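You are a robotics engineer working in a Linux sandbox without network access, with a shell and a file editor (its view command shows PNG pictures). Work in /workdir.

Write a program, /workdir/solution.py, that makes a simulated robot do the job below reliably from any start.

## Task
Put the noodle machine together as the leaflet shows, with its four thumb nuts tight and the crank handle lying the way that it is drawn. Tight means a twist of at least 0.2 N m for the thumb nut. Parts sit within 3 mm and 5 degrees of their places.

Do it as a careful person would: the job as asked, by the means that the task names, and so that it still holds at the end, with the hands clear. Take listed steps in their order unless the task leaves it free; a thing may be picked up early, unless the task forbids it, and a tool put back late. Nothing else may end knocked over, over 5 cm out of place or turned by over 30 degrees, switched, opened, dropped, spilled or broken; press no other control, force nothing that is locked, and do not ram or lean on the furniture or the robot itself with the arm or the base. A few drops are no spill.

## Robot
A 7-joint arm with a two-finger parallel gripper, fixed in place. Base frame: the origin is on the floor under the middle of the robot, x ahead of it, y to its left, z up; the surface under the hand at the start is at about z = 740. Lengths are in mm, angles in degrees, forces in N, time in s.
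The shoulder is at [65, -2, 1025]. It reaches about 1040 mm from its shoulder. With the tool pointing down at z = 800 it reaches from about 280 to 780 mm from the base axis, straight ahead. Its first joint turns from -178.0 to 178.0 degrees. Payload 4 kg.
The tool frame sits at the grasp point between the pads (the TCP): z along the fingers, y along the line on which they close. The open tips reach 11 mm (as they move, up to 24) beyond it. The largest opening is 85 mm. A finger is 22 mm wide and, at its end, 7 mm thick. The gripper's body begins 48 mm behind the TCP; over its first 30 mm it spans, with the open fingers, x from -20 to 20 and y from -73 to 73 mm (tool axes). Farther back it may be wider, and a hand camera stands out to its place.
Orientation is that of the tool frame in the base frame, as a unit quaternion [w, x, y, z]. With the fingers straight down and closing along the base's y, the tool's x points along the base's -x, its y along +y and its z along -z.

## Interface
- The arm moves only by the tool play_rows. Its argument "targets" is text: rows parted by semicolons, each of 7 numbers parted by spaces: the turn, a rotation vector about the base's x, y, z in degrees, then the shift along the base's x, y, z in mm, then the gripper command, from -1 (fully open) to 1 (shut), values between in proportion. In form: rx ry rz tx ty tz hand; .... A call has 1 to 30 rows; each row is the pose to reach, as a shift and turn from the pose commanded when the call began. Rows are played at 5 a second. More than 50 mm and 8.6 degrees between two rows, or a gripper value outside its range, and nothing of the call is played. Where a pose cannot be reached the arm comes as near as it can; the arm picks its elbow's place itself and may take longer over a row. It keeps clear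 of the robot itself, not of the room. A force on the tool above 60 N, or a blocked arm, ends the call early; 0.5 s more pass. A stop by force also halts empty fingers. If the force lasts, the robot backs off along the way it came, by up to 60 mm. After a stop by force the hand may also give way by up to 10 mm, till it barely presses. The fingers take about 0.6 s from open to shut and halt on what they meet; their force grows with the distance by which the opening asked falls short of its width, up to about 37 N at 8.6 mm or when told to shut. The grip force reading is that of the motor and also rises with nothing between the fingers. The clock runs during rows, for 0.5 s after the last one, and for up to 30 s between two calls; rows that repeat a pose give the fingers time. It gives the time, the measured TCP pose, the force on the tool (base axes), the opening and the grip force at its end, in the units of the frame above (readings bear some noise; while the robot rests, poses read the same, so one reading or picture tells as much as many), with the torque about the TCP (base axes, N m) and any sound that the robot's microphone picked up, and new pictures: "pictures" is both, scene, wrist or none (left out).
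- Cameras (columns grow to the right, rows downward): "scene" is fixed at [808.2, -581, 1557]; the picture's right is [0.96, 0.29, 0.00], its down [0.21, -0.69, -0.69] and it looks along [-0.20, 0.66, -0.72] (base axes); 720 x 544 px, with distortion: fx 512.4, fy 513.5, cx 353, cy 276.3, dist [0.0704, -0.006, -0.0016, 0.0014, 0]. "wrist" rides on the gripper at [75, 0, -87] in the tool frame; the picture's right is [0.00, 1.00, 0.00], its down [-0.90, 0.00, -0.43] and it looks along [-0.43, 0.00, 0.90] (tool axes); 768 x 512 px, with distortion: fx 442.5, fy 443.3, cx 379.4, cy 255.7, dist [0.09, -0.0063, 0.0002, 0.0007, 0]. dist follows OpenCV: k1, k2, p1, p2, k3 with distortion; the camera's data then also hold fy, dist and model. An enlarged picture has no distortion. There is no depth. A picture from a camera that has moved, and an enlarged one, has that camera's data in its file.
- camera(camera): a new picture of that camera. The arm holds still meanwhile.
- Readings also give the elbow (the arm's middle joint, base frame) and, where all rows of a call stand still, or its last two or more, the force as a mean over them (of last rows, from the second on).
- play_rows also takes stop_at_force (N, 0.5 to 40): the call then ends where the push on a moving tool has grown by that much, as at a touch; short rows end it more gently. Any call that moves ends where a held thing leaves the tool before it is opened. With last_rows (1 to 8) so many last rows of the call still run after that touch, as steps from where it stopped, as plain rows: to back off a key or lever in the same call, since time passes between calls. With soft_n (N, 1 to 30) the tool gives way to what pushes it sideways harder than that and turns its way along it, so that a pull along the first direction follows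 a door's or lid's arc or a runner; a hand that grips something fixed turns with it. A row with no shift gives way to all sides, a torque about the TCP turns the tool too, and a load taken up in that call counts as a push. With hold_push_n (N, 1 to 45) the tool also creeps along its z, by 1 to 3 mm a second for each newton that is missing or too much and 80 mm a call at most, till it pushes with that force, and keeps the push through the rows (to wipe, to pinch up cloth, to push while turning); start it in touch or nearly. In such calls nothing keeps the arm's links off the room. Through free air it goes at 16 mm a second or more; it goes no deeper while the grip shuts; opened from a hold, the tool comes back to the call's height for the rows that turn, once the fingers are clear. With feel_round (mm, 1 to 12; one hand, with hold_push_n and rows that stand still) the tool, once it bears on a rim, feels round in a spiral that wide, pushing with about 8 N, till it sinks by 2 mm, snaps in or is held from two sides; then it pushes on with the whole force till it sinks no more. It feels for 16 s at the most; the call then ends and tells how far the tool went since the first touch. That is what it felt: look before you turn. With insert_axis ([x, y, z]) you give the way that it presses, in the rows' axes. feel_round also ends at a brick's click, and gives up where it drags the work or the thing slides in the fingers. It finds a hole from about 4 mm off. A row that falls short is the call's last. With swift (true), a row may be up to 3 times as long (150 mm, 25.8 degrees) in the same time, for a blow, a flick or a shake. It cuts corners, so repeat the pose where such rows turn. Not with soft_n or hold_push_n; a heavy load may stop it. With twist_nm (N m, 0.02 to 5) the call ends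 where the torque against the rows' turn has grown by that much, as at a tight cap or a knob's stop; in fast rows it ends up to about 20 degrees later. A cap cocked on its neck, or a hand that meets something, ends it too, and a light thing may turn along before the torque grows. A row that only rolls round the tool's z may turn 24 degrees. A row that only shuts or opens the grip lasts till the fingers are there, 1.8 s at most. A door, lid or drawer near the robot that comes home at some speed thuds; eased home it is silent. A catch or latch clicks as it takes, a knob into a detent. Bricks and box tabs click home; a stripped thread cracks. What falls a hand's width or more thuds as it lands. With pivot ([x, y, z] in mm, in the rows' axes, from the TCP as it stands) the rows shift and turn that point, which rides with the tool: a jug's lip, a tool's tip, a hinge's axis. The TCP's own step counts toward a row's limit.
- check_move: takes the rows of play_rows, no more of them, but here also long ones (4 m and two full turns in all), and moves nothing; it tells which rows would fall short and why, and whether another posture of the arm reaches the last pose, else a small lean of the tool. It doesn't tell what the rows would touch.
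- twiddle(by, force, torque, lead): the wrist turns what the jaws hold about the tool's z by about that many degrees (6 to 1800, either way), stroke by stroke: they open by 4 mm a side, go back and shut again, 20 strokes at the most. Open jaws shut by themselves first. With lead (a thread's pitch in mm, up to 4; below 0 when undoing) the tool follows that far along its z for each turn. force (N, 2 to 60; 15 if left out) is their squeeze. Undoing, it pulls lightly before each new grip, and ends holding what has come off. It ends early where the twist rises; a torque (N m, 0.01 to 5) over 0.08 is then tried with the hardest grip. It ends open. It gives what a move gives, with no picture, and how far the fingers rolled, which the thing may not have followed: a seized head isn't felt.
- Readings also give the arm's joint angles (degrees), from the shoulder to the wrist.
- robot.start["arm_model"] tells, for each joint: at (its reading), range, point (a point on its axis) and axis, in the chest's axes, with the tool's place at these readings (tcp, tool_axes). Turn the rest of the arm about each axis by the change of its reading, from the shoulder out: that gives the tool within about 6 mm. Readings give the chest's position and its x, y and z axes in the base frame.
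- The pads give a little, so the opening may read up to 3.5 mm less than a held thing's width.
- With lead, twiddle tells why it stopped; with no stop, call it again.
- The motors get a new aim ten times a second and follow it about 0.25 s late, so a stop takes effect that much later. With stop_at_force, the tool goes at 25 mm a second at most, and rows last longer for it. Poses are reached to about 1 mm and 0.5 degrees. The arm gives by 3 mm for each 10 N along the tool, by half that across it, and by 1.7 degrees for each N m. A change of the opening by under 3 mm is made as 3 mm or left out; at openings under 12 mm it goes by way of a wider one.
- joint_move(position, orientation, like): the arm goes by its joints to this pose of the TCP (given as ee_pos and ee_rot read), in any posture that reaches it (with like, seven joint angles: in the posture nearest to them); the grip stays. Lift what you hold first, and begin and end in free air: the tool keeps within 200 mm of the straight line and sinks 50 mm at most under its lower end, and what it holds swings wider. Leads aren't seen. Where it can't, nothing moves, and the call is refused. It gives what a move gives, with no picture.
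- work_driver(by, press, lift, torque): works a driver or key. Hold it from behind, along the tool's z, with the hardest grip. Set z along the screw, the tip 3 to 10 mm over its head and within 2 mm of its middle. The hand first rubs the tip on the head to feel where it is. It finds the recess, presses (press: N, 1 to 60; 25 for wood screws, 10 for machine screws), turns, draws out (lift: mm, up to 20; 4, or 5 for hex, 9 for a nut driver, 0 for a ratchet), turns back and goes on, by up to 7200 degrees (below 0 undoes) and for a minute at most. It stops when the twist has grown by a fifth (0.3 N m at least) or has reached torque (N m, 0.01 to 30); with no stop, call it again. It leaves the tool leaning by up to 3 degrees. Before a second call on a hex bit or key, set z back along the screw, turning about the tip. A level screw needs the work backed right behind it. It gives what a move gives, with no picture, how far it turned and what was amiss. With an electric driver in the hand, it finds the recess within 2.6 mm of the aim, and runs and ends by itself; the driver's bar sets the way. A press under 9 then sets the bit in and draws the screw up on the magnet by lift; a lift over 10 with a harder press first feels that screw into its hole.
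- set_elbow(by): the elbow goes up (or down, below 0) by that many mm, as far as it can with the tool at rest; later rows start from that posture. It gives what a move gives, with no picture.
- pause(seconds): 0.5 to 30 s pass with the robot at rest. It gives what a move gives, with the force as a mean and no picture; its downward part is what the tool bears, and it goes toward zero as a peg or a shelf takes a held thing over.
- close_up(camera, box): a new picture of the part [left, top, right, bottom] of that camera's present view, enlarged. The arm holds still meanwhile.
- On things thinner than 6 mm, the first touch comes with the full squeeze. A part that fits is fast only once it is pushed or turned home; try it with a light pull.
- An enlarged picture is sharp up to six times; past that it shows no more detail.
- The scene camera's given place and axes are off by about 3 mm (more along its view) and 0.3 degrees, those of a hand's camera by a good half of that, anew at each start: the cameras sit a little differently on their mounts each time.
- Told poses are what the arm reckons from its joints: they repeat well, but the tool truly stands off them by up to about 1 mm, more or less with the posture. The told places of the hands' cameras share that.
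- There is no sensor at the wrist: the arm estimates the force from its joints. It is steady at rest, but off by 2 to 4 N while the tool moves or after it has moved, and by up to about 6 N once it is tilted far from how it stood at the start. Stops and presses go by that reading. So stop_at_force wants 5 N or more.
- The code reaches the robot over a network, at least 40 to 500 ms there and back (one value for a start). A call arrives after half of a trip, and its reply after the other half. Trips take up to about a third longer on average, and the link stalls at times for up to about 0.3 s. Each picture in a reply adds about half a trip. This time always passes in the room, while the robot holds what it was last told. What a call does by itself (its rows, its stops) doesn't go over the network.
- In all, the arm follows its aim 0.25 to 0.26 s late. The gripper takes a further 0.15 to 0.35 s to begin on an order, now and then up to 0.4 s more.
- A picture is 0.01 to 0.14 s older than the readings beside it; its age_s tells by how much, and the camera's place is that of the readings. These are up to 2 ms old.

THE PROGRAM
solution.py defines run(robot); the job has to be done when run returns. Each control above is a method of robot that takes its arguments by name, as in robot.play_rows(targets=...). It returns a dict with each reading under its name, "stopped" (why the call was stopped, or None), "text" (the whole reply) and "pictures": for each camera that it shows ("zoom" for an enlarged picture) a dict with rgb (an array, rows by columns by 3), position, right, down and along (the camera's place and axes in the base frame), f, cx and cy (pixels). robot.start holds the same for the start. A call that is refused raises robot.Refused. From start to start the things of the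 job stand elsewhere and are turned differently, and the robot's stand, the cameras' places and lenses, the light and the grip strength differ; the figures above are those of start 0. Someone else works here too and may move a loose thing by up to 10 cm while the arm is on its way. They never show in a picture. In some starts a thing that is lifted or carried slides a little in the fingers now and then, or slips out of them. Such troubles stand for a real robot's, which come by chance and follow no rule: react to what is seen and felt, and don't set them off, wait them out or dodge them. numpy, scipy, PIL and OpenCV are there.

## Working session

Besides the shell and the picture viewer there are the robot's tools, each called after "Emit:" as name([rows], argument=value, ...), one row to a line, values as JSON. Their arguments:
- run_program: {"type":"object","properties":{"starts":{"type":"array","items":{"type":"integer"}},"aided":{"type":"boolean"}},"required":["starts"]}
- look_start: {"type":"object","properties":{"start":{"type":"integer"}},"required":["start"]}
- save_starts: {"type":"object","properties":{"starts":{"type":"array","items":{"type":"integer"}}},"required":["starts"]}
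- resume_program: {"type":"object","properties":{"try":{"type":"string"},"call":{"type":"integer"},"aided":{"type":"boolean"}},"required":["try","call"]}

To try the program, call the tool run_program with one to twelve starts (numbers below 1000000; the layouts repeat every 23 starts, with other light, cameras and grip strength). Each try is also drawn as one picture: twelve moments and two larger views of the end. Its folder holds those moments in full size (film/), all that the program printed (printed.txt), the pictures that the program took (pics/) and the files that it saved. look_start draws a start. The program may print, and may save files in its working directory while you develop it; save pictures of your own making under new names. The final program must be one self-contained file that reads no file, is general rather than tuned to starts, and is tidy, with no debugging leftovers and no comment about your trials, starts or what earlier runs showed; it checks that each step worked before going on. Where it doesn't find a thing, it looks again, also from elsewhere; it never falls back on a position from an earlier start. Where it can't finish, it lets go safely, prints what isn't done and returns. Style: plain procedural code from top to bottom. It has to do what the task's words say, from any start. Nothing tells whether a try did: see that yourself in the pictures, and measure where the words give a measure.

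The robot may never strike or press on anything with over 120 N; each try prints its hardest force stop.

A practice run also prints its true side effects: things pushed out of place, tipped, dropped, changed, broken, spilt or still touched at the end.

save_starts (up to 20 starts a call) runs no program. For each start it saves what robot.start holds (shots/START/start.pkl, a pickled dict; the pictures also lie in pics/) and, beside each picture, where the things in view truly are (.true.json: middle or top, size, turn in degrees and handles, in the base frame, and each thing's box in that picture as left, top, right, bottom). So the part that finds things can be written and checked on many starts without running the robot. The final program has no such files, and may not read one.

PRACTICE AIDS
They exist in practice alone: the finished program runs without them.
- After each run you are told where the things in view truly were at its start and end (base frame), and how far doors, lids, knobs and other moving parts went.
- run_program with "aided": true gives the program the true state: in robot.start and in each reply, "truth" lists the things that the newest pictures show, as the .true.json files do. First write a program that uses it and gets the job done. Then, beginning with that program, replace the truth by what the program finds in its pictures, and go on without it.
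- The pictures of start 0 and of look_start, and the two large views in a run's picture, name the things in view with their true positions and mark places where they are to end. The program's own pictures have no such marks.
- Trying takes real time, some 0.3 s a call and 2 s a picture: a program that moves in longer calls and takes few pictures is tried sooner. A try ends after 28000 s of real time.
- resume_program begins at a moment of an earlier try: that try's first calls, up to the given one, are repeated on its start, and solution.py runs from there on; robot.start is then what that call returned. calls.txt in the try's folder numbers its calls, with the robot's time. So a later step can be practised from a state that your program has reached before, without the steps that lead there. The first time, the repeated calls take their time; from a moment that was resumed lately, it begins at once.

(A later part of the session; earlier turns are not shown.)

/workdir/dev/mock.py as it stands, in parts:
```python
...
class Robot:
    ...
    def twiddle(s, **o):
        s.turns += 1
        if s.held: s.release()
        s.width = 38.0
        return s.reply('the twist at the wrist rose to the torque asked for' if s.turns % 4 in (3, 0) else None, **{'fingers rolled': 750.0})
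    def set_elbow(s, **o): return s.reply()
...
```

Emit:
run_program(starts=[93,96,106,99,100,102,103,104,105,108,113,114])

```text
start 93: the program ran to its end; ended at 1701 s after 609 calls; force stops 0; side effects: none; picture: runs/029_start93/film.png
truly, at the start (base frame, mm): noodle machine frame middle [590.0, 299.0, 806.0], turned -53.0 degrees; bearing block middle [817.0, 228.0, 759.0], turned 165.0 degrees; bearing block middle [620.0, 70.0, 759.0], turned 175.0 degrees; bearing block middle [504.0, 116.0, 759.0], turned -152.0 degrees; bearing block middle [752.0, -94.0, 759.0], turned -119.0 degrees; smooth roller middle [290.0, 354.0, 764.0], turned 48.0 degrees; ribbed roller middle [378.0, 455.0, 762.0], turned -133.0 degrees; clamp bar middle [613.0, -8.0, 745.0], turned 38.0 degrees; smooth roller middle [338.0, 405.0, 764.0], turned 48.0 degrees; ribbed roller middle [416.0, 496.0, 762.0], turned -133.0 degrees; clamp bar middle [766.0, -148.0, 745.0], turned -46.0 degrees; noodle catcher middle [822.0, -10.0, 758.0], turned -53.0 degrees; finger guard middle [601.0, 617.0, 752.0], turned -148.0 degrees; feed chute middle [897.0, 115.0, 752.0], turned -34.0 degrees; crank handle middle [718.0, 113.0, 749.0], turned 16.0 degrees; thumb nut middle [445.0, 204.0, 747.0], turned -50.0 degrees
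truly, at the end (base frame, mm): noodle machine frame middle [590.0, 299.0, 806.0], turned -53.0 degrees; bearing block middle [634.0, 260.0, 830.0], turned 127.0 degrees; bearing block middle [542.0, 379.0, 791.0], turned 127.0 degrees; bearing block middle [633.0, 260.0, 791.0], turned -53.0 degrees; bearing block middle [543.0, 379.0, 830.0], turned -52.0 degrees; smooth roller middle [591.0, 316.0, 798.0], turned 38.0 degrees; ribbed roller middle [523.0, 268.0, 788.0], turned -143.0 degrees; clamp bar middle [543.0, 379.0, 856.0], turned 128.0 degrees; smooth roller middle [591.0, 316.0, 837.0], turned 38.0 degrees; ribbed roller middle [542.0, 285.0, 788.0], turned 37.0 degrees; clamp bar middle [633.0, 259.0, 856.0], turned 127.0 degrees; noodle catcher middle [525.0, 271.0, 772.0], turned -53.0 degrees; finger guard middle [508.0, 259.0, 826.0], turned 127.0 degrees; feed chute middle [645.0, 364.0, 822.0], turned 127.0 degrees; crank handle middle [654.0, 180.0, 795.0], turned -53.0 degrees; thumb nut middle [562.0, 394.0, 868.0], turned -117.0 degrees
clamp bar: the clamp bar slipped out of the fingers
The noodle machine is put together.

start 96: the program ran to its end; ended at 1707 s after 581 calls; force stops 0; side effects: none; picture: runs/029_start96/film.png
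truly, at the start (base frame, mm): noodle machine frame middle [535.0, 341.0, 806.0], turned -45.0 degrees; bearing block middle [489.0, 117.0, 759.0], turned 117.0 degrees; bearing block middle [656.0, 27.0, 759.0], turned 33.0 degrees; bearing block middle [692.0, -101.0, 759.0], turned -120.0 degrees; bearing block middle [669.0, -35.0, 759.0], turned 108.0 degrees; smooth roller middle [199.0, 460.0, 764.0], turned 34.0 degrees; ribbed roller middle [309.0, 535.0, 762.0], turned -147.0 degrees; clamp bar middle [654.0, 153.0, 745.0], turned -94.0 degrees; smooth roller middle [257.0, 497.0, 764.0], turned 34.0 degrees; ribbed roller middle [356.0, 566.0, 762.0], turned -147.0 degrees; clamp bar middle [922.0, 42.0, 745.0], turned 105.0 degrees; noodle catcher middle [772.0, 96.0, 758.0], turned -45.0 degrees; finger guard middle [587.0, 642.0, 752.0], turned 140.0 degrees; feed chute middle [834.0, 163.0, 752.0], turned -45.0 degrees; crank handle middle [705.0, 249.0, 749.0], turned -131.0 degrees; thumb nut middle [479.0, 176.0, 747.0], turned -169.0 degrees
truly, at the end (base frame, mm): noodle machine frame middle [535.0, 341.0, 806.0], turned -45.0 degrees; bearing block middle [584.0, 307.0, 791.0], turned 135.0 degrees; bearing block middle [477.0, 414.0, 830.0], turned 135.0 degrees; bearing block middle [477.0, 414.0, 791.0], turned -45.0 degrees; bearing block middle [583.0, 307.0, 830.0], turned 135.0 degrees; smooth roller middle [533.0, 359.0, 798.0], turned 46.0 degrees; ribbed roller middle [471.0, 302.0, 788.0], turned -135.0 degrees; clamp bar middle [478.0, 414.0, 856.0], turned 135.0 degrees; smooth roller middle [534.0, 358.0, 837.0], turned 46.0 degrees; ribbed roller middle [489.0, 320.0, 788.0], turned 45.0 degrees; clamp bar middle [583.0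, 308.0, 856.0], turned 135.0 degrees; noodle catcher middle [474.0, 305.0, 772.0], turned -45.0 degrees; finger guard middle [460.0, 290.0, 826.0], turned 135.0 degrees; feed chute middle [581.0, 412.0, 822.0], turned -45.0 degrees; crank handle middle [614.0, 231.0, 795.0], turned -45.0 degrees; thumb nut middle [566.0, 290.0, 868.0], turned 136.0 degrees
The noodle machine is put together.

start 106: the program ran to its end; ended at 1701 s after 572 calls; force stops 0; side effects: none; picture: runs/029_start106/film.png
truly, at the start (base frame, mm): noodle machine frame middle [563.0, 355.0, 806.0], turned -43.0 degrees; bearing block middle [618.0, 20.0, 759.0], turned -146.0 degrees; bearing block middle [758.0, 83.0, 759.0], turned -121.0 degrees; bearing block middle [794.0, 14.0, 759.0], turned 98.0 degrees; bearing block middle [544.0, 137.0, 759.0], turned 80.0 degrees; smooth roller middle [268.0, 383.0, 764.0], turned 50.0 degrees; ribbed roller middle [353.0, 488.0, 762.0], turned -131.0 degrees; clamp bar middle [774.0, -85.0, 745.0], turned -57.0 degrees; smooth roller middle [314.0, 436.0, 764.0], turned 50.0 degrees; ribbed roller middle [390.0, 530.0, 762.0], turned -131.0 degrees; clamp bar middle [711.0, -28.0, 745.0], turned 5.0 degrees; noodle catcher middle [957.0, 38.0, 758.0], turned -75.0 degrees; finger guard middle [586.0, 566.0, 752.0], turned 136.0 degrees; feed chute middle [801.0, 236.0, 752.0], turned -50.0 degrees; crank handle middle [663.0, 140.0, 749.0], turned -36.0 degrees; thumb nut middle [487.0, 567.0, 747.0], turned -9.0 degrees
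truly, at the end (base frame, mm): noodle machine frame middle [563.0, 355.0, 806.0], turned -43.0 degrees; bearing block middle [502.0, 426.0, 791.0], turned -43.0 degrees; bearing block middle [503.0, 426.0, 830.0], turned -43.0 degrees; bearing block middle [612.0, 323.0, 830.0], turned 136.0 degrees; smooth roller middle [560.0, 372.0, 798.0], turned 47.0 degrees; ribbed roller middle [501.0, 314.0, 788.0], turned -133.0 degrees; clamp bar middle [613.0, 324.0, 856.0], turned -43.0 degrees; smooth roller middle [561.0, 372.0, 837.0], turned 48.0 degrees; ribbed roller middle [519.0, 333.0, 788.0], turned -133.0 degrees; clamp bar middle [503.0, 426.0, 856.0], turned -44.0 degrees; noodle catcher middle [503.0, 317.0, 772.0], turned -43.0 degrees; finger guard middle [489.0, 302.0, 826.0], turned 137.0 degrees; feed chute middle [607.0, 427.0, 822.0], turned -43.0 degrees; crank handle middle [645.0, 248.0, 795.0], turned -43.0 degrees; thumb nut middle [629.0, 341.0, 868.0], turned -65.0 degrees; thumb nut middle [595.0, 306.0, 868.0], turned 10.0 degrees
The noodle machine is put together.

start 99: the program ran to its end; ended at 2795 s after 712 calls; force stops 0; side effects: none; picture: runs/029_start99/film.png
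truly, at the start (base frame, mm): noodle machine frame middle [535.0, 270.0, 806.0], turned -45.0 degrees; bearing block middle [416.0, 102.0, 759.0], turned 31.0 degrees; bearing block middle [708.0, 153.0, 759.0], turned -72.0 degrees; bearing block middle [621.0, -57.0, 759.0], turned 41.0 degrees; bearing block middle [560.0, -18.0, 759.0], turned 97.0 degrees; smooth roller middle [200.0, 353.0, 764.0], turned 47.0 degrees; ribbed roller middle [290.0, 453.0, 762.0], turned -134.0 degrees; clamp bar middle [671.0, -74.0, 745.0], turned -52.0 degrees; smooth roller middle [249.0, 404.0, 764.0], turned 47.0 degrees; ribbed roller middle [329.0, 493.0, 762.0], turned -134.0 degrees; clamp bar middle [733.0, -157.0, 745.0], turned -33.0 degrees; noodle catcher middle [773.0, 8.0, 758.0], turned -47.0 degrees; finger guard middle [480.0, 546.0, 752.0], turned 11.0 degrees; feed chute middle [860.0, 75.0, 752.0], turned -55.0 degrees; crank handle middle [647.0, 80.0, 749.0], turned -52.0 degrees; thumb nut middle [344.0, 316.0, 747.0], turned 170.0 degrees
truly, at the end (base frame, mm): noodle machine frame middle [535.0, 270.0, 806.0], turned -45.0 degrees; bearing block middle [477.0, 343.0, 791.0], turned 135.0 degrees; bearing block middle [477.0, 343.0, 830.0], turned -45.0 degrees; bearing block middle [583.0, 237.0, 791.0], turned 135.0 degrees; bearing block middle [583.0, 237.0, 830.0], turned 135.0 degrees; smooth roller middle [533.0, 287.0, 798.0], turned 46.0 degrees; ribbed roller middle [472.0, 232.0, 788.0], turned -135.0 degrees; clamp bar middle [477.0, 342.0, 856.0], turned 135.0 degrees; smooth roller middle [533.0, 286.0, 837.0], turned 46.0 degrees; ribbed roller middle [491.0, 249.0, 788.0], turned -135.0 degrees; clamp bar middle [584.0,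 237.0, 856.0], turned -45.0 degrees; noodle catcher middle [474.0, 234.0, 772.0], turned -45.0 degrees; finger guard middle [459.0, 219.0, 826.0], turned -45.0 degrees; feed chute middle [580.0, 341.0, 822.0], turned -45.0 degrees; crank handle middle [614.0, 160.0, 795.0], turned -45.0 degrees; thumb nut middle [601.0, 254.0, 868.0], turned 100.0 degrees
thumb nut: the thumb nut slipped out of the fingers
thumb nut: the thumb nut is not tight
thumb nut: the fingers missed the thumb nut
The noodle machine is put together.

start 100: the program ran to its end; ended at 2284 s after 688 calls; force stops 0; side effects: none; picture: runs/029_start100/film.png
truly, at the start (base frame, mm): noodle machine frame middle [575.0, 316.0, 806.0], turned -45.0 degrees; bearing block middle [501.0, 64.0, 759.0], turned 33.0 degrees; bearing block middle [609.0, 34.0, 759.0], turned -38.0 degrees; bearing block middle [538.0, 131.0, 759.0], turned -122.0 degrees; bearing block middle [664.0, -6.0, 759.0], turned -31.0 degrees; smooth roller middle [250.0, 416.0, 764.0], turned 47.0 degrees; ribbed roller middle [340.0, 515.0, 762.0], turned -134.0 degrees; clamp bar middle [683.0, -52.0, 745.0], turned -52.0 degrees; smooth roller middle [299.0, 466.0, 764.0], turned 47.0 degrees; ribbed roller middle [379.0, 555.0, 762.0], turned -134.0 degrees; clamp bar middle [749.0, -95.0, 745.0], turned 141.0 degrees; noodle catcher middle [814.0, 7.0, 758.0], turned -39.0 degrees; finger guard middle [490.0, 637.0, 752.0], turned -78.0 degrees; feed chute middle [839.0, 154.0, 752.0], turned 154.0 degrees; crank handle middle [673.0, 115.0, 749.0], turned -122.0 degrees; thumb nut middle [410.0, 206.0, 747.0], turned 68.0 degrees
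truly, at the end (base frame, mm): noodle machine frame middle [575.0, 316.0, 806.0], turned -45.0 degrees; bearing block middle [518.0, 388.0, 830.0], turned -45.0 degrees; bearing block middle [624.0, 283.0, 830.0], turned -45.0 degrees; smooth roller middle [574.0, 333.0, 798.0], turned 46.0 degrees; ribbed roller middle [512.0, 277.0, 788.0], turned -135.0 degrees; clamp bar middle [518.0, 388.0, 856.0], turned 135.0 degrees; smooth roller middle [574.0, 333.0, 837.0], turned 46.0 degrees; ribbed roller middle [530.0, 296.0, 788.0], turned 45.0 degrees; clamp bar middle [625.0, 283.0, 856.0], turned 135.0 degrees; noodle catcher middle [515.0, 280.0, 772.0], turned -45.0 degrees; finger guard middle [500.0, 265.0, 826.0], turned -45.0 degrees; feed chute middle [622.0, 388.0, 822.0], turned 135.0 degrees; crank handle middle [655.0, 207.0, 795.0], turned -45.0 degrees; thumb nut middle [500.0, 371.0, 868.0], turned 10.0 degrees; thumb nut middle [641.0, 300.0, 868.0], turned 113.0 degrees; thumb nut middle [607.0, 266.0, 868.0], turned 140.0 degrees
ribbed roller: the ribbed roller slipped out of the fingers
thumb nut: the thumb nut slipped out of the fingers
The noodle machine is put together.

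start 102: the program ran to its end; ended at 1648 s after 573 calls; force stops 0; side effects: none; picture: runs/029_start102/film.png
truly, at the start (base frame, mm): noodle machine frame middle [535.0, 411.0, 806.0], turned -45.0 degrees; bearing block middle [425.0, 239.0, 759.0], turned 18.0 degrees; bearing block middle [684.0, 336.0, 759.0], turned 67.0 degrees; bearing block middle [389.0, 291.0, 759.0], turned 24.0 degrees; bearing block middle [597.0, 157.0, 759.0], turned -46.0 degrees; smooth roller middle [192.0, 496.0, 764.0], turned 51.0 degrees; ribbed roller middle [274.0, 601.0, 762.0], turned -130.0 degrees; clamp bar middle [620.0, 68.0, 745.0], turned -61.0 degrees; smooth roller middle [236.0, 549.0, 764.0], turned 51.0 degrees; ribbed roller middle [310.0, 644.0, 762.0], turned -130.0 degrees; clamp bar middle [681.0, 30.0, 745.0], turned -19.0 degrees; noodle catcher middle [745.0, 143.0, 758.0], turned 135.0 degrees; finger guard middle [468.0, 666.0, 752.0], turned 171.0 degrees; feed chute middle [786.0, 254.0, 752.0], turned 138.0 degrees; crank handle middle [637.0, 256.0, 749.0], turned -45.0 degrees; thumb nut middle [320.0, 425.0, 747.0], turned -37.0 degrees
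truly, at the end (base frame, mm): noodle machine frame middle [535.0, 411.0, 806.0], turned -45.0 degrees; bearing block middle [583.0, 378.0, 791.0], turned 135.0 degrees; bearing block middle [583.0, 378.0, 830.0], turned 135.0 degrees; bearing block middle [477.0, 485.0, 791.0], turned 135.0 degrees; bearing block middle [477.0, 484.0, 830.0], turned -45.0 degrees; smooth roller middle [533.0, 429.0, 798.0], turned 45.0 degrees; ribbed roller middle [471.0, 372.0, 788.0], turned -135.0 degrees; clamp bar middle [477.0, 484.0, 856.0], turned 135.0 degrees; smooth roller middle [533.0, 428.0, 837.0], turned 46.0 degrees; ribbed roller middle [490.0, 391.0, 788.0], turned -135.0 degrees; clamp bar middle [583.0, 379.0, 856.0], turned 135.0 degrees; noodle catcher middle [474.0, 376.0, 772.0], turned -45.0 degrees; finger guard middle [460.0, 361.0, 826.0], turned 135.0 degrees; feed chute middle [581.0, 483.0, 822.0], turned 135.0 degrees; crank handle middle [614.0, 302.0, 795.0], turned -45.0 degrees; thumb nut middle [495.0, 502.0, 868.0], turned -94.0 degrees
The noodle machine is put together.

start 103: the program ran to its end; ended at 1628 s after 595 calls; force stops 0; side effects: none; picture: runs/029_start103/film.png
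truly, at the start (base frame, mm): noodle machine frame middle [606.0, 199.0, 806.0], turned -45.0 degrees; bearing block middle [558.0, 14.0, 759.0], turned 64.0 degrees; bearing block middle [490.0, 23.0, 759.0], turned 51.0 degrees; bearing block middle [777.0, -161.0, 759.0], turned -2.0 degrees; bearing block middle [690.0, -149.0, 759.0], turned 90.0 degrees; smooth roller middle [264.0, 281.0, 764.0], turned 45.0 degrees; ribbed roller middle [357.0, 377.0, 762.0], turned -136.0 degrees; clamp bar middle [742.0, -219.0, 745.0], turned 84.0 degrees; smooth roller middle [314.0, 330.0, 764.0], turned 45.0 degrees; ribbed roller middle [397.0, 416.0, 762.0], turned -136.0 degrees; clamp bar middle [640.0, -84.0, 745.0], turned 4.0 degrees; noodle catcher middle [861.0, -78.0, 758.0], turned -28.0 degrees; finger guard middle [570.0, 556.0, 752.0], turned 86.0 degrees; feed chute middle [946.0, 9.0, 752.0], turned -52.0 degrees; crank handle middle [705.0, -7.0, 749.0], turned -33.0 degrees; thumb nut middle [511.0, 359.0, 747.0], turned -50.0 degrees
truly, at the end (base frame, mm): noodle machine frame middle [606.0, 199.0, 806.0], turned -45.0 degrees; bearing block middle [548.0, 272.0, 791.0], turned 135.0 degrees; bearing block middle [655.0, 166.0, 791.0], turned 135.0 degrees; bearing block middle [654.0, 166.0, 830.0], turned -45.0 degrees; bearing block middle [548.0, 273.0, 830.0], turned 135.0 degrees; smooth roller middle [604.0, 216.0, 837.0], turned 46.0 degrees; ribbed roller middle [542.0, 161.0, 788.0], turned -135.0 degrees; clamp bar middle [654.0, 166.0, 856.0], turned 135.0 degrees; smooth roller middle [605.0, 216.0, 798.0], turned 46.0 degrees; ribbed roller middle [560.0, 179.0, 788.0], turned 45.0 degrees; clamp bar middle [548.0, 273.0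, 856.0], turned -45.0 degrees; noodle catcher middle [545.0, 163.0, 772.0], turned -45.0 degrees; finger guard middle [530.0, 149.0, 826.0], turned -45.0 degrees; feed chute middle [651.0, 270.0, 822.0], turned -45.0 degrees; crank handle middle [685.0, 90.0, 795.0], turned -45.0 degrees; thumb nut middle [531.0, 255.0, 868.0], turned -40.0 degrees
The noodle machine is put together.

start 104: the program ran to its end; ended at 1736 s after 623 calls; force stops 0; side effects: none; picture: runs/029_start104/film.png
truly, at the start (base frame, mm): noodle machine frame middle [524.0, 446.0, 806.0], turned -54.0 degrees; bearing block middle [609.0, 227.0, 759.0], turned 8.0 degrees; bearing block middle [593.0, 73.0, 759.0], turned 127.0 degrees; bearing block middle [482.0, 239.0, 759.0], turned -136.0 degrees; bearing block middle [634.0, 127.0, 759.0], turned -83.0 degrees; smooth roller middle [187.0, 517.0, 764.0], turned 35.0 degrees; ribbed roller middle [296.0, 596.0, 762.0], turned -146.0 degrees; clamp bar middle [689.0, 247.0, 745.0], turned -3.0 degrees; smooth roller middle [245.0, 556.0, 764.0], turned 35.0 degrees; ribbed roller middle [342.0, 627.0, 762.0], turned -146.0 degrees; clamp bar middle [539.0, 180.0, 745.0], turned -132.0 degrees; noodle catcher middle [766.0, 144.0, 758.0], turned 151.0 degrees; finger guard middle [481.0, 746.0, 752.0], turned -56.0 degrees; feed chute middle [862.0, 227.0, 752.0], turned -32.0 degrees; crank handle middle [738.0, 327.0, 749.0], turned -47.0 degrees; thumb nut middle [379.0, 279.0, 747.0], turned 77.0 degrees
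truly, at the end (base frame, mm): noodle machine frame middle [524.0, 446.0, 806.0], turned -54.0 degrees; bearing block middle [567.0, 406.0, 830.0], turned 126.0 degrees; smooth roller middle [525.0, 463.0, 798.0], turned 37.0 degrees; ribbed roller middle [456.0, 417.0, 788.0], turned -144.0 degrees; clamp bar middle [567.0, 406.0, 856.0], turned -54.0 degrees; smooth roller middle [525.0, 464.0, 837.0], turned 37.0 degrees; ribbed roller middle [477.0, 433.0, 788.0], turned -144.0 degrees; noodle catcher middle [459.0, 419.0, 772.0], turned -53.0 degrees; finger guard middle [442.0, 408.0, 826.0], turned -53.0 degrees; feed chute middle [581.0, 510.0, 822.0], turned -54.0 degrees; crank handle middle [586.0, 325.0, 795.0], turned -54.0 degrees; thumb nut middle [547.0, 391.0, 868.0], turned 14.0 degrees; thumb nut middle [498.0, 541.0, 868.0], turned -76.0 degrees; thumb nut middle [587.0, 420.0, 868.0], turned 112.0 degrees; thumb nut middle [459.0, 512.0, 868.0], turned -33.0 degrees; leaflet middle [865.0, 455.0, 873.0], turned -45.0 degrees
clamp bar: the fingers missed the clamp bar
clamp bar: the clamp bar slipped out of the fingers
The noodle machine is put together.

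start 105: the program ran to its end; ended at 1782 s after 602 calls; force stops 0; side effects: none; picture: runs/029_start105/film.png
truly, at the start (base frame, mm): noodle machine frame middle [509.0, 403.0, 806.0], turned -43.0 degrees; bearing block middle [549.0, 179.0, 759.0], turned 57.0 degrees; bearing block middle [721.0, 324.0, 759.0], turned 21.0 degrees; bearing block middle [463.0, 222.0, 759.0], turned -79.0 degrees; bearing block middle [606.0, 61.0, 759.0], turned 121.0 degrees; smooth roller middle [196.0, 513.0, 764.0], turned 42.0 degrees; ribbed roller middle [294.0, 604.0, 762.0], turned -139.0 degrees; clamp bar middle [662.0, 18.0, 745.0], turned 42.0 degrees; smooth roller middle [248.0, 559.0, 764.0], turned 42.0 degrees; ribbed roller middle [336.0, 641.0, 762.0], turned -139.0 degrees; clamp bar middle [726.0, -38.0, 745.0], turned -48.0 degrees; noodle catcher middle [785.0, 113.0, 758.0], turned 150.0 degrees; finger guard middle [487.0, 709.0, 752.0], turned 90.0 degrees; feed chute middle [832.0, 226.0, 752.0], turned -45.0 degrees; crank handle middle [641.0, 239.0, 749.0], turned -51.0 degrees; thumb nut middle [325.0, 437.0, 747.0], turned -121.0 degrees
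truly, at the end (base frame, mm): noodle machine frame middle [509.0, 403.0, 806.0], turned -43.0 degrees; bearing block middle [448.0, 475.0, 791.0], turned 137.0 degrees; bearing block middle [558.0, 373.0, 830.0], turned 137.0 degrees; bearing block middle [449.0, 475.0, 830.0], turned 137.0 degrees; smooth roller middle [506.0, 421.0, 798.0], turned 47.0 degrees; ribbed roller middle [447.0, 363.0, 788.0], turned -133.0 degrees; clamp bar middle [449.0, 475.0, 856.0], turned -43.0 degrees; smooth roller middle [506.0, 421.0, 837.0], turned 48.0 degrees; ribbed roller middle [465.0, 381.0, 788.0], turned -133.0 degrees; clamp bar middle [558.0, 371.0, 856.0], turned 137.0 degrees; noodle catcher middle [450.0, 365.0, 772.0], turned -43.0 degrees; finger guard middle [436.0, 350.0, 826.0], turned 137.0 degrees; feed chute middle [553.0, 476.0, 822.0], turned -43.0 degrees; crank handle middle [592.0, 297.0, 795.0], turned -43.0 degrees; thumb nut middle [432.0, 457.0, 868.0], turned -174.0 degrees; thumb nut middle [466.0, 493.0, 868.0], turned -49.0 degrees
The noodle machine is put together.

start 108: the program ran to its end; ended at 1970 s after 642 calls; force stops 0; side effects: none; picture: runs/029_start108/film.png
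truly, at the start (base frame, mm): noodle machine frame middle [568.0, 395.0, 806.0], turned 136.0 degrees; bearing block middle [355.0, 435.0, 759.0], turned -114.0 degrees; bearing block middle [462.0, 210.0, 759.0], turned -158.0 degrees; bearing block middle [597.0, 124.0, 759.0], turned 31.0 degrees; bearing block middle [614.0, 60.0, 759.0], turned 162.0 degrees; smooth roller middle [203.0, 500.0, 764.0], turned 38.0 degrees; ribbed roller middle [308.0, 583.0, 762.0], turned -144.0 degrees; clamp bar middle [702.0, 33.0, 745.0], turned 23.0 degrees; smooth roller middle [259.0, 542.0, 764.0], turned 38.0 degrees; ribbed roller middle [353.0, 617.0, 762.0], turned -144.0 degrees; clamp bar middle [742.0, 305.0, 745.0], turned -77.0 degrees; noodle catcher middle [782.0, 101.0, 758.0], turned -40.0 degrees; finger guard middle [487.0, 780.0, 752.0], turned 128.0 degrees; feed chute middle [847.0, 198.0, 752.0], turned -38.0 degrees; crank handle middle [657.0, 217.0, 749.0], turned -145.0 degrees; thumb nut middle [510.0, 178.0, 747.0], turned -79.0 degrees
truly, at the end (base frame, mm): noodle machine frame middle [568.0, 395.0, 806.0], turned 136.0 degrees; bearing block middle [519.0, 427.0, 791.0], turned -44.0 degrees; bearing block middle [519.0, 427.0, 830.0], turned -44.0 degrees; bearing block middle [627.0, 323.0, 791.0], turned 136.0 degrees; bearing block middle [627.0, 323.0, 830.0], turned 136.0 degrees; smooth roller middle [570.0, 378.0, 798.0], turned -133.0 degrees; ribbed roller middle [630.0, 435.0, 788.0], turned 46.0 degrees; clamp bar middle [627.0, 324.0, 856.0], turned -43.0 degrees; smooth roller middle [570.0, 378.0, 837.0], turned -133.0 degrees; ribbed roller middle [612.0, 417.0, 788.0], turned -134.0 degrees; clamp bar middle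 [518.0, 427.0, 856.0], turned -44.0 degrees; noodle catcher middle [628.0, 433.0, 772.0], turned 136.0 degrees; finger guard middle [642.0, 447.0, 826.0], turned 136.0 degrees; feed chute middle [524.0, 323.0, 822.0], turned -44.0 degrees; crank handle middle [485.0, 503.0, 795.0], turned 136.0 degrees; thumb nut middle [535.0, 444.0, 868.0], turned 137.0 degrees
bearing block: the fingers missed the bearing block
crank handle: the crank handle slipped out of the fingers
The noodle machine is put together.

start 113: the program ran to its end; ended at 1892 s after 730 calls; force stops 0; side effects: none; picture: runs/029_start113/film.png
truly, at the start (base frame, mm): noodle machine frame middle [642.0, 272.0, 806.0], turned 46.0 degrees; bearing block middle [527.0, 155.0, 759.0], turned 133.0 degrees; bearing block middle [451.0, 135.0, 759.0], turned 137.0 degrees; bearing block middle [701.0, 76.0, 759.0], turned -57.0 degrees; bearing block middle [673.0, -38.0, 759.0], turned 63.0 degrees; smooth roller middle [320.0, 314.0, 764.0], turned 46.0 degrees; ribbed roller middle [411.0, 412.0, 762.0], turned -135.0 degrees; clamp bar middle [803.0, -140.0, 745.0], turned 15.0 degrees; smooth roller middle [369.0, 364.0, 764.0], turned 46.0 degrees; ribbed roller middle [451.0, 451.0, 762.0], turned -135.0 degrees; clamp bar middle [720.0, -95.0, 745.0], turned -172.0 degrees; noodle catcher middle [870.0, -42.0, 758.0], turned -45.0 degrees; finger guard middle [544.0, 519.0, 752.0], turned -12.0 degrees; feed chute middle [991.0, 3.0, 752.0], turned 150.0 degrees; crank handle middle [816.0, 150.0, 749.0], turned -36.0 degrees; thumb nut middle [473.0, 190.0, 747.0], turned 57.0 degrees
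truly, at the end (base frame, mm): noodle machine frame middle [617.0, 280.0, 806.0], turned 57.0 degrees; bearing block middle [640.0, 335.0, 830.0], turned 57.0 degrees; bearing block middle [558.0, 209.0, 791.0], turned 57.0 degrees; bearing block middle [557.0, 209.0, 830.0], turned -123.0 degrees; bearing block middle [640.0, 335.0, 791.0], turned 57.0 degrees; smooth roller middle [601.0, 275.0, 798.0], turned 148.0 degrees; ribbed roller middle [668.0, 226.0, 788.0], turned -33.0 degrees; clamp bar middle [640.0, 335.0, 856.0], turned 57.0 degrees; smooth roller middle [600.0, 275.0, 837.0], turned 148.0 degrees; ribbed roller middle [647.0, 240.0, 788.0], turned 147.0 degrees; clamp bar middle [558.0, 209.0, 856.0], turned -123.0 degrees; noodle catcher middle [665.0, 228.0, 772.0], turned 57.0 degrees; finger guard middle [683.0, 217.0, 826.0], turned 57.0 degrees; feed chute middle [538.0, 311.0, 822.0], turned 57.0 degrees; crank handle middle [708.0, 380.0, 795.0], turned 57.0 degrees; thumb nut middle [537.0, 222.0, 868.0], turned 101.0 degrees
catcher: the catcher slipped out of the fingers
bearing block: the fingers missed the bearing block
feed chute: the feed chute slipped out of the fingers
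feed chute: the frame is not where it was
The noodle machine is put together.

start 114: the program ran to its end; ended at 1758 s after 636 calls; force stops 0; side effects: none; picture: runs/029_start114/film.png
truly, at the start (base frame, mm): noodle machine frame middle [689.0, -91.0, 806.0], turned -88.0 degrees; bearing block middle [467.0, -44.0, 759.0], turned 158.0 degrees; bearing block middle [751.0, -311.0, 759.0], turned 156.0 degrees; bearing block middle [515.0, -302.0, 759.0], turned -141.0 degrees; bearing block middle [715.0, -247.0, 759.0], turned 10.0 degrees; smooth roller middle [487.0, 229.0, 764.0], turned 1.0 degrees; ribbed roller middle [621.0, 234.0, 762.0], turned -180.0 degrees; clamp bar middle [490.0, -396.0, 745.0], turned -146.0 degrees; smooth roller middle [557.0, 229.0, 764.0], turned 1.0 degrees; ribbed roller middle [677.0, 235.0, 762.0], turned -180.0 degrees; clamp bar middle [501.0, -507.0, 745.0], turned 179.0 degrees; noodle catcher middle [619.0, -438.0, 758.0], turned -85.0 degrees; finger guard middle [839.0, 158.0, 752.0], turned 147.0 degrees; feed chute middle [748.0, -523.0, 752.0], turned 101.0 degrees; crank handle middle [622.0, -290.0, 749.0], turned 25.0 degrees; thumb nut middle [516.0, -107.0, 747.0], turned 28.0 degrees
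truly, at the end (base frame, mm): noodle machine frame middle [689.0, -91.0, 806.0], turned -88.0 degrees; bearing block middle [698.0, 2.0, 791.0], turned 91.0 degrees; bearing block middle [702.0, -148.0, 830.0], turned 92.0 degrees; bearing block middle [702.0, -148.0, 791.0], turned -89.0 degrees; bearing block middle [698.0, 2.0, 830.0], turned 91.0 degrees; smooth roller middle [700.0, -77.0, 798.0], turned 2.0 degrees; ribbed roller middle [617.0, -76.0, 788.0], turned -178.0 degrees; clamp bar middle [702.0, -148.0, 856.0], turned 92.0 degrees; smooth roller middle [701.0, -77.0, 837.0], turned 2.0 degrees; ribbed roller middle [643.0, -75.0, 788.0], turned 2.0 degrees; clamp bar middle [697.0, 3.0, 856.0], turned 91.0 degrees; noodle catcher middle [621.0, -75.0, 772.0], turned -88.0 degrees; finger guard middle [600.0, -75.0, 826.0], turned 92.0 degrees; feed chute middle [772.0, -70.0, 822.0], turned 92.0 degrees; crank handle middle [672.0, -225.0, 795.0], turned -88.0 degrees; thumb nut middle [673.0, 1.0, 868.0], turned 19.0 degrees
thumb nut: the fingers missed the thumb nut
The noodle machine is put together.
```

```bash
cd /workdir; for d in runs/029_*; do echo "== $d  grip: $(grep -A12 'STEP thumb nut' $d/log.txt | grep closed | awk '{print $3}' | head -1)"; grep twiddle $d/log.txt | sed -e 's/\[.*\]//' -e 's/the twist at the wrist rose to the torque asked for/ROSE/' -e 's/it turns too hard, or the strokes slip, at about/SLIP/' -e 's/twiddle//' | awk '{printf "%s:%d%s%s | ", $1, $2, ($4=="ROSE"?"R":($4=="SLIP"?"S"$5:$4$5$6$7)), ""}'; echo; done
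```

```text
== runs/029_start100  grip: 26.9
0.27:950 | 0.27:950 | 0.27:300R | 0.35:120 | 0.27:360 | 0.27:498R | 0.35:120 | 0.27:2R | 0.27:940 | 0.27:940 | 0.27:463 | 0.27:22R | 0.35:120 | 0.27:360 | 0.27:430R | 0.35:120 | 0.27:259R | 0.27:940 | 0.27:940 | 0.27:285R | 0.35:120 | 0.27:2R | 0.27:930 | 0.27:930 | 0.27:285R | 0.35:120 | 0.27:344 | 0.27:2R | 0.35:120 | 0.27:2R | 
== runs/029_start102  grip: 28.7
0.27:950 | 0.27:940 | 0.27:259R | 0.35:11R | 0.27:930 | 0.27:930 | 0.27:300R | 0.35:120 | 0.27:22R | 0.27:940 | 0.27:940 | 0.27:284R | 0.35:120 | 0.27:11R | 0.27:930 | 0.27:930 | 0.27:300R | 0.35:39R | 
== runs/029_start103  grip: 29.7
0.27:960 | 0.27:960 | 0.27:240R | 0.35:11R | 0.27:950 | 0.27:950 | 0.27:269R | 0.35:17R | 0.27:950 | 0.27:950 | 0.27:243R | 0.35:1R | 0.27:940 | 0.27:940 | 0.27:285R | 0.35:11R | 
== runs/029_start104  grip: 32.2
0.27:940 | 0.27:940 | 0.27:275R | 0.35:120 | 0.27:238R | 0.27:920 | 0.27:930 | 0.27:300R | 0.35:120 | 0.27:2R | 0.27:940 | 0.27:940 | 0.27:284R | 0.35:120 | 0.27:22R | 0.27:930 | 0.27:930 | 0.27:301R | 0.35:120 | 0.27:12R | 
== runs/029_start105  grip: 32.7
0.27:950 | 0.27:950 | 0.27:269R | 0.35:120 | 0.27:11R | 0.27:940 | 0.27:940 | 0.27:285R | 0.35:120 | 0.27:11R | 0.27:940 | 0.27:950 | 0.27:285R | 0.35:120 | 0.27:291R | 0.27:940 | 0.27:940 | 0.27:285R | 0.35:120 | 0.27:2R | 
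== runs/029_start106  grip: 44.7
0.27:950 | 0.27:950 | 0.27:243R | 0.35:1R | 0.27:940 | 0.27:940 | 0.27:284R | 0.35:11R | 0.27:940 | 0.27:940 | 0.27:284R | 0.35:1R | 0.27:930 | 0.27:930 | 0.27:300R | 0.35:2R | 
== runs/029_start108  grip: 41.6
0.27:940 | 0.27:930 | 0.27:274R | 0.35:1R | 0.27:940 | 0.27:940 | 0.27:285R | 0.35:2R | 0.27:940 | 0.27:930 | 0.27:285R | 0.35:22R | 0.27:950 | 0.27:940 | 0.27:259R | 0.35:11R | 
== runs/029_start113  grip: 42.8
0.27:960 | 0.27:960 | 0.27:247R | 0.35:15R | 0.27:960 | 0.27:960 | 0.27:240R | 0.35:2R | 0.27:930 | 0.27:930 | 0.27:300R | 0.35:21R | 0.27:930 | 0.27:930 | 0.27:299R | 0.35:1R | 
== runs/029_start114  grip: 43.6
0.27:940 | 0.27:940 | 0.27:285R | 0.35:2R | 0.27:930 | 0.27:930 | 0.27:284R | 0.35:1R | 0.27:940 | 0.27:940 | 0.27:310R | 0.35:17R | 0.27:930 | 0.27:930 | 0.27:300R | 0.35:22R | 
== runs/029_start93  grip: 40.4
0.27:950 | 0.27:950 | 0.27:254R | 0.35:2R | 0.27:940 | 0.27:940 | 0.27:285R | 0.35:1R | 0.27:940 | 0.27:940 | 0.27:285R | 0.35:11R | 0.27:940 | 0.27:940 | 0.27:310R | 0.35:17R | 
== runs/029_start96  grip: 35.8
0.27:950 | 0.27:950 | 0.27:253R | 0.35:2R | 0.27:940 | 0.27:940 | 0.27:310R | 0.35:120 | 0.27:1R | 0.27:950 | 0.27:950 | 0.27:268R | 0.35:1R | 0.27:940 | 0.27:940 | 0.27:284R | 0.35:2R | 
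== runs/029_start99  grip: 23.0
0.27:960 | 0.27:970 | 0.27:422 | 0.27:638R | 0.35:120 | 0.27:360 | 0.27:17R | 0.35:120 | 0.27:290R | 0.27:950 | 0.27:950 | 0.27:950 | 0.27:49R | 0.35:120 | 0.27:74R | 0.27:960 | 0.27:960 | 0.27:364 | 0.27:668 | 0.27:781 | 0.27:536 | 0.27:781 | 0.27:59R | 0.35:120 | 0.27:29R | 0.27:950 | 0.27:950 | 0.27:340R | 0.35:120 | 0.27:360 | 0.27:480R | 0.35:120 | 0.27:17R | 
```

```bash
cd /workdir; n=$(grep -n 'STEP thumb nut' runs/029_start99/log.txt | head -1 | cut -d: -f1); tail -n +$n runs/029_start99/log.txt | grep -v '  look ' | cut -c1-200 | head -130
```

```text
STEP thumb nut (-75, -24.5, 121) staging False cost 0.0 drop 0 opening 45 width 25.3 lean 0 [531.  26. 740.] [ 0. -0.  1.] -> [-0. -0.  1.] t=667
  rival [-1.1  0.5 -0.1] [-0. -0.  1.] 0.51
  sight thumb nut [-1.1  0.5 -0.  -0.   0.  -0.5] 0.5
  closed 25.2 23.0 [ 0.3 -0.2 -0.6 -0.2  0.2 -0.3] [-0.1, 1.8, 0.2] t=683.2
  gripped [-0.5  0.2  0.6  0.2 -0.2  0.3] 0.46
  marks 108 of 131
  low route: 26 steps, rise 0, heights [41, 41, 52, 56, 56, 56, 56, 124, 182]
  load [(array([ 0.1,  0.2,  0.2,  0. , -0.1,  0. ]), 0.5), (array([ 0.2,  0.2,  0. ,  0. , -0.4,  0. ]), 0.51)]
  frame [-0.19 -0.26 -0.29 -0.   -0.   -0.05] 617 0.4
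  load [(array([-0.2,  0.4, -0.9,  0. , -0.3,  0. ]), 0.5), (array([-0.3,  0.5, -0.9,  0. , -0.8,  0. ]), 0.52)]
  frame [ 0.19 -0.07 -0.08 -0.   -0.   -0.  ] 576 0.44
  placed True [-0.  -0.1  7.8] [-0.1, 2.0, -2.1]
  twiddle 0.27 [ 0.1  0.3 26.7] [  64.   41.   42.   87.  -30.   64. -171.] 960.0 37.6 
  twiddle 0.27 [ 0.5  0.1 26.1] [  67.   43.   50.   87.  -36.   66. -175.] 970.0 38.1 
  twiddle 0.27 [ 0.3  0.1 28.5] [  75.   54.   73.   87.  -53.   79. -175.] 422.0 38.4 
  twiddle 0.27 [ 0.7  0.1 28.8] [ 50.  37.  20.  86. -15.  59. -52.] 638.0 39.3 the twist at the wrist rose to the torque asked for
  twiddle 0.35 [ 0.9  0.6 28. ] [ 47.  37.  15.  86. -12.  59. -65.] 120.0 38.8 
  twiddle 0.27 [ 0.6 -0.2 28.7] [  54.   38.   27.   87.  -21.   61. -119.] 360.0 38.8 
  twiddle 0.27 [ 0.4 -0.4 28.4] [ 29.  37. -15.  86.   9.  58.  17.] 17.0 38.4 the twist at the wrist rose to the torque asked for
  twiddle 0.35 [ 0.4 -0.  29.2] [ 44.  36.  10.  86.  -9.  59. -67.] 120.0 38.8 
  twiddle 0.27 [ 0.8  0.2 28.8] [36. 36. -5. 85.  2. 58. -8.] 290.0 39.3 the twist at the wrist rose to the torque asked for
  frame [0.35 0.46 0.12 0.   0.   0.03] 518 0.4
  check [ 0.3 -0.   0.1  0.   0.1 -0. ] 0.36 misfit 0.10
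STEP thumb nut (-75, 24.5, 121) staging False cost 0.0 drop 0 opening 45 width 25.3 lean 0 [345. 316. 740.] [ 0. -0.  1.] -> [ 0. -0.  1.] t=1152
  rival [ 0.1  0.1 -0.1] [ 0. -0.  1.] 0.42
  sight thumb nut [ 0.1  0.1 -0.  -0.  -0.  -0.4] 0.42
  closed 25.2 22.6 [-0.2  0.1  0.8 -0.1 -0.4  0.1] [0.7, 1.5, -0.1] t=1169.3
  gripped [-0.2  1.  -0.8  0.1  0.4 -0.1] 0.48
  marks 93 of 112
  low route: 17 steps, rise 0, heights [39, 39, 39, 68, 135, 180]
  drive stopped in row 6: the held thing left the tool; the commanded pose is now the measured one [180.7  45.4] [ 40.  45. -15.  96.  16.  42.  27.]
  SLIPPED 0.0 25.2 [381. 371. 779.] t=1172.0 False
TROUBLE Trouble('the thumb nut slipped out of the fingers') t=1172 
  review frame [-0.3 -0.1  0.1 -0.   0.  -0. ] 0.37
  review cradle [ 0.4 -0.9  0.2  0.   0.  -0.2] 0.49
  fallen thumb nut [(0.46, 368, 340, 747, 1.0, 'table'), (0.25, 369, 339, 747, -1.0, 'table'), (0.17, 371, 337, 753, 0.0, 'table')]
  review finger guard [ 0.3 -0.2  0.1  0.  -0.   0.1] 0.59
  review thumb nut [-0.6 -0.   0.   0.  -0.  -0.2] 0.4
STEP thumb nut (-75, 24.5, 121) staging False cost 0.0 drop 0 opening 45 width 25.3 lean 0 [368. 340. 740.] [ 0. -0.  1.] -> [-0. -0.  1.] t=1188
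  rival [-0.4 -0.  -0. ] [ 0. -0.  1.] 0.39
  rival [-1.   1.4 -0. ] [ 0.  0. -1.] 0.25
  sight thumb nut [-0.4 -0.1 -0.  -0.  -0.   0.9] 0.39
  closed 24.8 23.1 [-0.5  0.5  0.4  0.3  0.1 -0.3] [1.2, 1.3, 0.3] t=1206.2
  gripped [ 0.5 -0.  -0.4 -0.3 -0.1  0.3] 0.38
  marks 95 of 131
  low route: 10 steps, rise 0, heights [40, 72, 147, 180]
  load [(array([0.2, 0.1, 0.6, 0. , 0. , 0. ]), 0.47), (array([ 0.5,  0.1,  0.4,  0. , -0.3,  0. ]), 0.5)]
  frame [-0.27 -0.12 -0.16  0.   -0.    0.  ] 457 0.44
  load [(array([ 0. ,  0.3, -0.1, -0. , -0.2,  0. ]), 0.48), (array([ 0. ,  0.3, -0.2, -0. , -0.7,  0. ]), 0.49)]
  frame [ 0.23 -0.18 -0.08  0.   -0.   -0.02] 410 0.45
  load [(array([ 0. ,  0.5, -0.1, -0. , -0.3, -0. ]), 0.49), (array([ 0.1,  0.5, -0.1, -0. , -0.8, -0. ]), 0.5)]
  frame [-0.14  0.07  0.18  0.   -0.    0.01] 414 0.45
  placed True [ 0.3 -0.2  6. ] [0.7, 4.0, 1.8]
  twiddle 0.27 [ 0.5  0.2 27.4] [  58.   45.   35.   75.  -26.   68. -167.] 950.0 38.1 
  twiddle 0.27 [ 0.6 -0.2 26.9] [  58.   45.   35.   76.  -27.   68. -165.] 950.0 38.1 
  twiddle 0.27 [ 0.6 -0.  27.5] [  58.   45.   36.   76.  -27.   68. -165.] 950.0 39.3 
  twiddle 0.27 [-0.1 -0.2 27.5] [35. 42. -9. 74.  6. 64. -9.] 49.0 39.3 the twist at the wrist rose to the torque asked for
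  twiddle 0.35 [-0.3  0.3 28.6] [ 44.  42.   9.  74.  -7.  64. -70.] 120.0 38.8 
  twiddle 0.27 [-0.1 -0.2 28. ] [ 39.  42.  -1.  75.  -0.  63. -36.] 74.0 39.3 the twist at the wrist rose to the torque asked for
  frame [ 0.33  0.31  0.23  0.    0.   -0.01] 405 0.44
  check [ 0.2 -0.1  0.1  0.   0.   0. ] 0.39 misfit 0.09
STEP thumb nut (75, -24.5, 121) staging False cost 0.0 drop 0 opening 45 width 25.3 lean 0 [406. 165. 740.] [ 0. -0.  1.] -> [-0. -0.  1.] t=1532
  rival [ 0.1 -0.1 -0.1] [ 0. -0.  1.] 0.44
  sight thumb nut [ 0.1 -0.1 -0.  -0.  -0.  -0.9] 0.44
  closed 25.2 23.1 [-0.  -1.  -0.   0.2  0.1  0. ] [2.2, 2.2, 0.0] t=1548.7
  gripped [ 0.   0.6  0.  -0.2 -0.1 -0. ] 0.49
  marks 96 of 115
  low route: 18 steps, rise 0, heights [43, 40, 54, 58, 119, 173]
  load [(array([ 0. ,  0.2,  0. , -0. , -0. , -0. ]), 0.19), (array([ 0.1,  0.2, -0. , -0. ,  0.1, -0. ]), 0.2)]
  frame [ 0.14  0.06 -0.01 -0.    0.   -0.04] 438 0.49
  load [(array([-0. , -0. , -0.2,  0. ,  0. ,  0. ]), 0.32), (array([ 0.1, -0. , -0.3,  0. ,  0.2,  0. ]), 0.32)]
  frame [ 0.04 -0.04 -0.12  0.    0.   -0.01] 437 0.51
  placed True [0.4 0.3 6. ] [2.1, 1.8, 0.6]
  twiddle 0.27 [ 0.2  0.3 27.2] [  46.   46.   44.   78.  -32.   68. -172.] 960.0 38.1 
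  twiddle 0.27 [ 0.2  0.4 24.8] [  46.   45.   43.   79.  -31.   67. -172.] 960.0 38.1 
  twiddle 0.27 [-0.3  0.6 28. ] [  60.   64.   86.   80.  -64.   90. -172.] 364.0 38.4 
  twiddle 0.27 [-0.6  0.6 29.5] [ 40.  42.  29.  79. -20.  64. -87.] 668.0 38.1 
  twiddle 0.27 [-0.3  0.7 28.6] [  47.   46.   44.   79.  -32.   68. -175.] 781.0 38.1 
  twiddle 0.27 [-0.7  0.3 28.2] [ 15.  41. -16.  78.  13.  62.  33.] 536.0 38.1 
  twiddle 0.27 [-1.6  0.7 28.9] [  51.   48.   52.   79.  -38.   70. -175.] 781.0 38.1 
  gripped [-2.5  0.4  0.   0.  -0.   0. ] 0.14
  marks 23 of 118
TROUBLE Trouble('the thumb nut is not tight') t=2107 
  review frame [-0.3  0.1 -0.  -0.   0.   0.1] 0.4
  fallen thumb nut [(0.49, 566, 219, 868, 1.0, 'askew'), (0.49, 566, 219, 868, 1.0, 'askew'), (0.43, 727, 326, 771, -0.5, 'askew'), (0.25, 395, 403, 747, -1.0, 'table'), (0.22, 826, 150, 753, -0.0, 't
  review crank handle [ 0.2  0.   0.   0.   0.  -0.2] 0.46
  twiddle 0.27 [-0.  -0.  28.2] [ 22.  40.  -1.  77.   1.  62. -23.] 59.0 38.1 the twist at the wrist rose to the torque asked for
  twiddle 0.35 [ 0.6 -0.5 28.9] [ 30.  41.  12.  78.  -9.  63. -68.] 120.0 38.4 
  twiddle 0.27 [-0.   0.3 27.9] [19. 41. -8. 77.  6. 63.  2.] 29.0 38.1 the twist at the wrist rose to the torque asked for
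  frame [ 0.36  0.07  0.18  0.   -0.   -0.01] 615 0.46
  check [ 0.1  0.   0.  -0.   0.1 -0. ] 0.42 misfit 0.05
STEP thumb nut (75, 24.5, 121) staging False cost 0.1 drop 0 opening 45 width 25.3 lean 0 [326. 248. 740.] [ 0. -0.  1.] -> [-0. -0.  1.] t=2214
  rival [-0.4 -0.4 -0.1] [ 0. -0.  1.] 0.36
  sight thumb nut [-0.4 -0.4 -0.  -0.  -0.   0.2] 0.35
  closed 0.0 19.0 [-0.7  0.1 -0.1  0.3  0.5 -0.4] [1.2, 1.8, -0.4] t=2231.4
TROUBLE Trouble('the fingers missed the thumb nut') t=2233 
  review cradle [ 0.3 -0.1  0.  -0.   0.   0. ] 0.46
  fallen thumb nut [(0.46, 352, 188, 747, 1.0, 'table'), (0.4, 351, 188, 748, 1.0, 'askew'), (0.4, 351, 189, 748, 1.0, 'askew'), (0.4, 351, 189, 748, 1.0, 'askew'), (0.4, 351, 189, 748, 1.0, 'askew')]
STEP thumb nut (75, 24.5, 121) staging False cost 0.2 drop 0 opening 45 width 25.3 lean 0 [352. 188. 740.] [ 0. -0.  1.] -> [-0. -0.  1.] t=2251
  rival [-0.4 -0.1 -0. ] [ 0. -0.  1.] 0.32
  rival [-2.1  0.7 -0. ] [ 0.  0. -1.] 0.18
  sight thumb nut [-0.4 -0.2  0.  -0.  -0.   0. ] 0.32
  closed 25.7 23.2 [ 0.3  0.1  0.2  0.3 -0.3 -0.3] [1.9, 0.2, 0.5] t=2273.4
  gripped [-0.4  0.4 -0.3 -0.3  0.3  0.3] 0.62
  marks 122 of 132
  low route: 26 steps, rise 0, heights [40, 40, 40, 40, 40, 40, 57, 132, 181]
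  load [(array([ 0. , -0. , -0.1, -0. ,  0.2, -0. ]), 0.31), (array([ 0.2, -0. , -0.3, -0. ,  0.7, -0. ]), 0.31)]
  frame [-0.63 -0.12 -0.02 -0.   -0.   -0.02] 1064 0.43
  load [(array([ 0. , -0.1, -0.4, -0. ,  0.3,  0. ]), 0.33), (array([ 0.2, -0.1, -0.6, -0. ,  0.7,  0. ]), 0.33)]
  frame [-0.07 -0.17  0.02 -0.   -0.    0.01] 977 0.43
  placed True [-0.2  0.1  5.7] [1.1, 1.3, 0.6]
  twiddle 0.27 [ 0.1 -0.1 26. ] [  43.   49.   37.   69.  -29.   70. -167.] 950.0 37.6 
  twiddle 0.27 [ 0.6  0.4 25. ] [  44.   49.   38.   69.  -29.   70. -166.] 950.0 38.8 
  twiddle 0.27 [-0.3 -0.  28.4] [  36.   46.   23.   68.  -17.   68. -108.] 340.0 38.4 the twist at the wrist rose to the torque asked for
  twiddle 0.35 [-0.1 -0.1 28.9] [ 31.  46.  12.  67.  -9.  67. -69.] 120.0 38.8 
  twiddle 0.27 [ 0.  -0.1 27. ] [  38.   48.   27.   67.  -20.   69. -124.] 360.0 38.8 
  twiddle 0.27 [ 0.1 -0.  29. ] [  37.   47.   25.   67.  -19.   70. -117.] 480.0 38.4 the twist at the wrist rose to the torque asked for
  twiddle 0.35 [ 0.9 -0.8 28.1] [ 31.  46.  12.  66.  -9.  68. -69.] 120.0 38.8 
  twiddle 0.27 [ 0.4  0.3 28.8] [ 19.  47. -12.  65.  10.  68.  21.] 17.0 39.3 the twist at the wrist rose to the torque asked for
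  frame [ 0.62  0.37 -0.06  0.   -0.    0.02] 844 0.47
  check [ 0.2  0.1  0.4 -0.   0.  -0. ] 0.47 misfit 0.16
STEP finger guard (0, -100, 74) staging False cost 0.0 drop 0 opening 37 width 17.6 lean 0 [480. 546. 740.] [-0. -0.  1.] -> [-0. -0.  1.] t=2664
  rival [-0.1 -0.3  0.1] [-0.  0.  1.] 0.62
  sight finger guard [-0.1 -0.3  0.2  0.   0.  -0.1] 0.62
  closed 17.7 22.5 [ 0.6  0.2 -0.  -0.4  0.2  0.3] [0.7, 2.0, -0.1] t=2681.4
  gripped [-1.   0.6 -0.   0.4 -0.2 -0.4] 0.49
  marks 214 of 231
  low route: 30 steps, rise 0, heights [42, 42, 69, 69, 69, 69, 69, 69, 67, 128]
  load [(array([ 0.1, -0.2,  0.8, -0.5,  0.1,  1. ]), 0.22), (array([ 0. , -0.1,  1.5,  0. , -0.8,  4.8]), 0.53)]
  frame [-0.47 -0.5   0.11  0.   -0.   -0.02] 168 0.37
```

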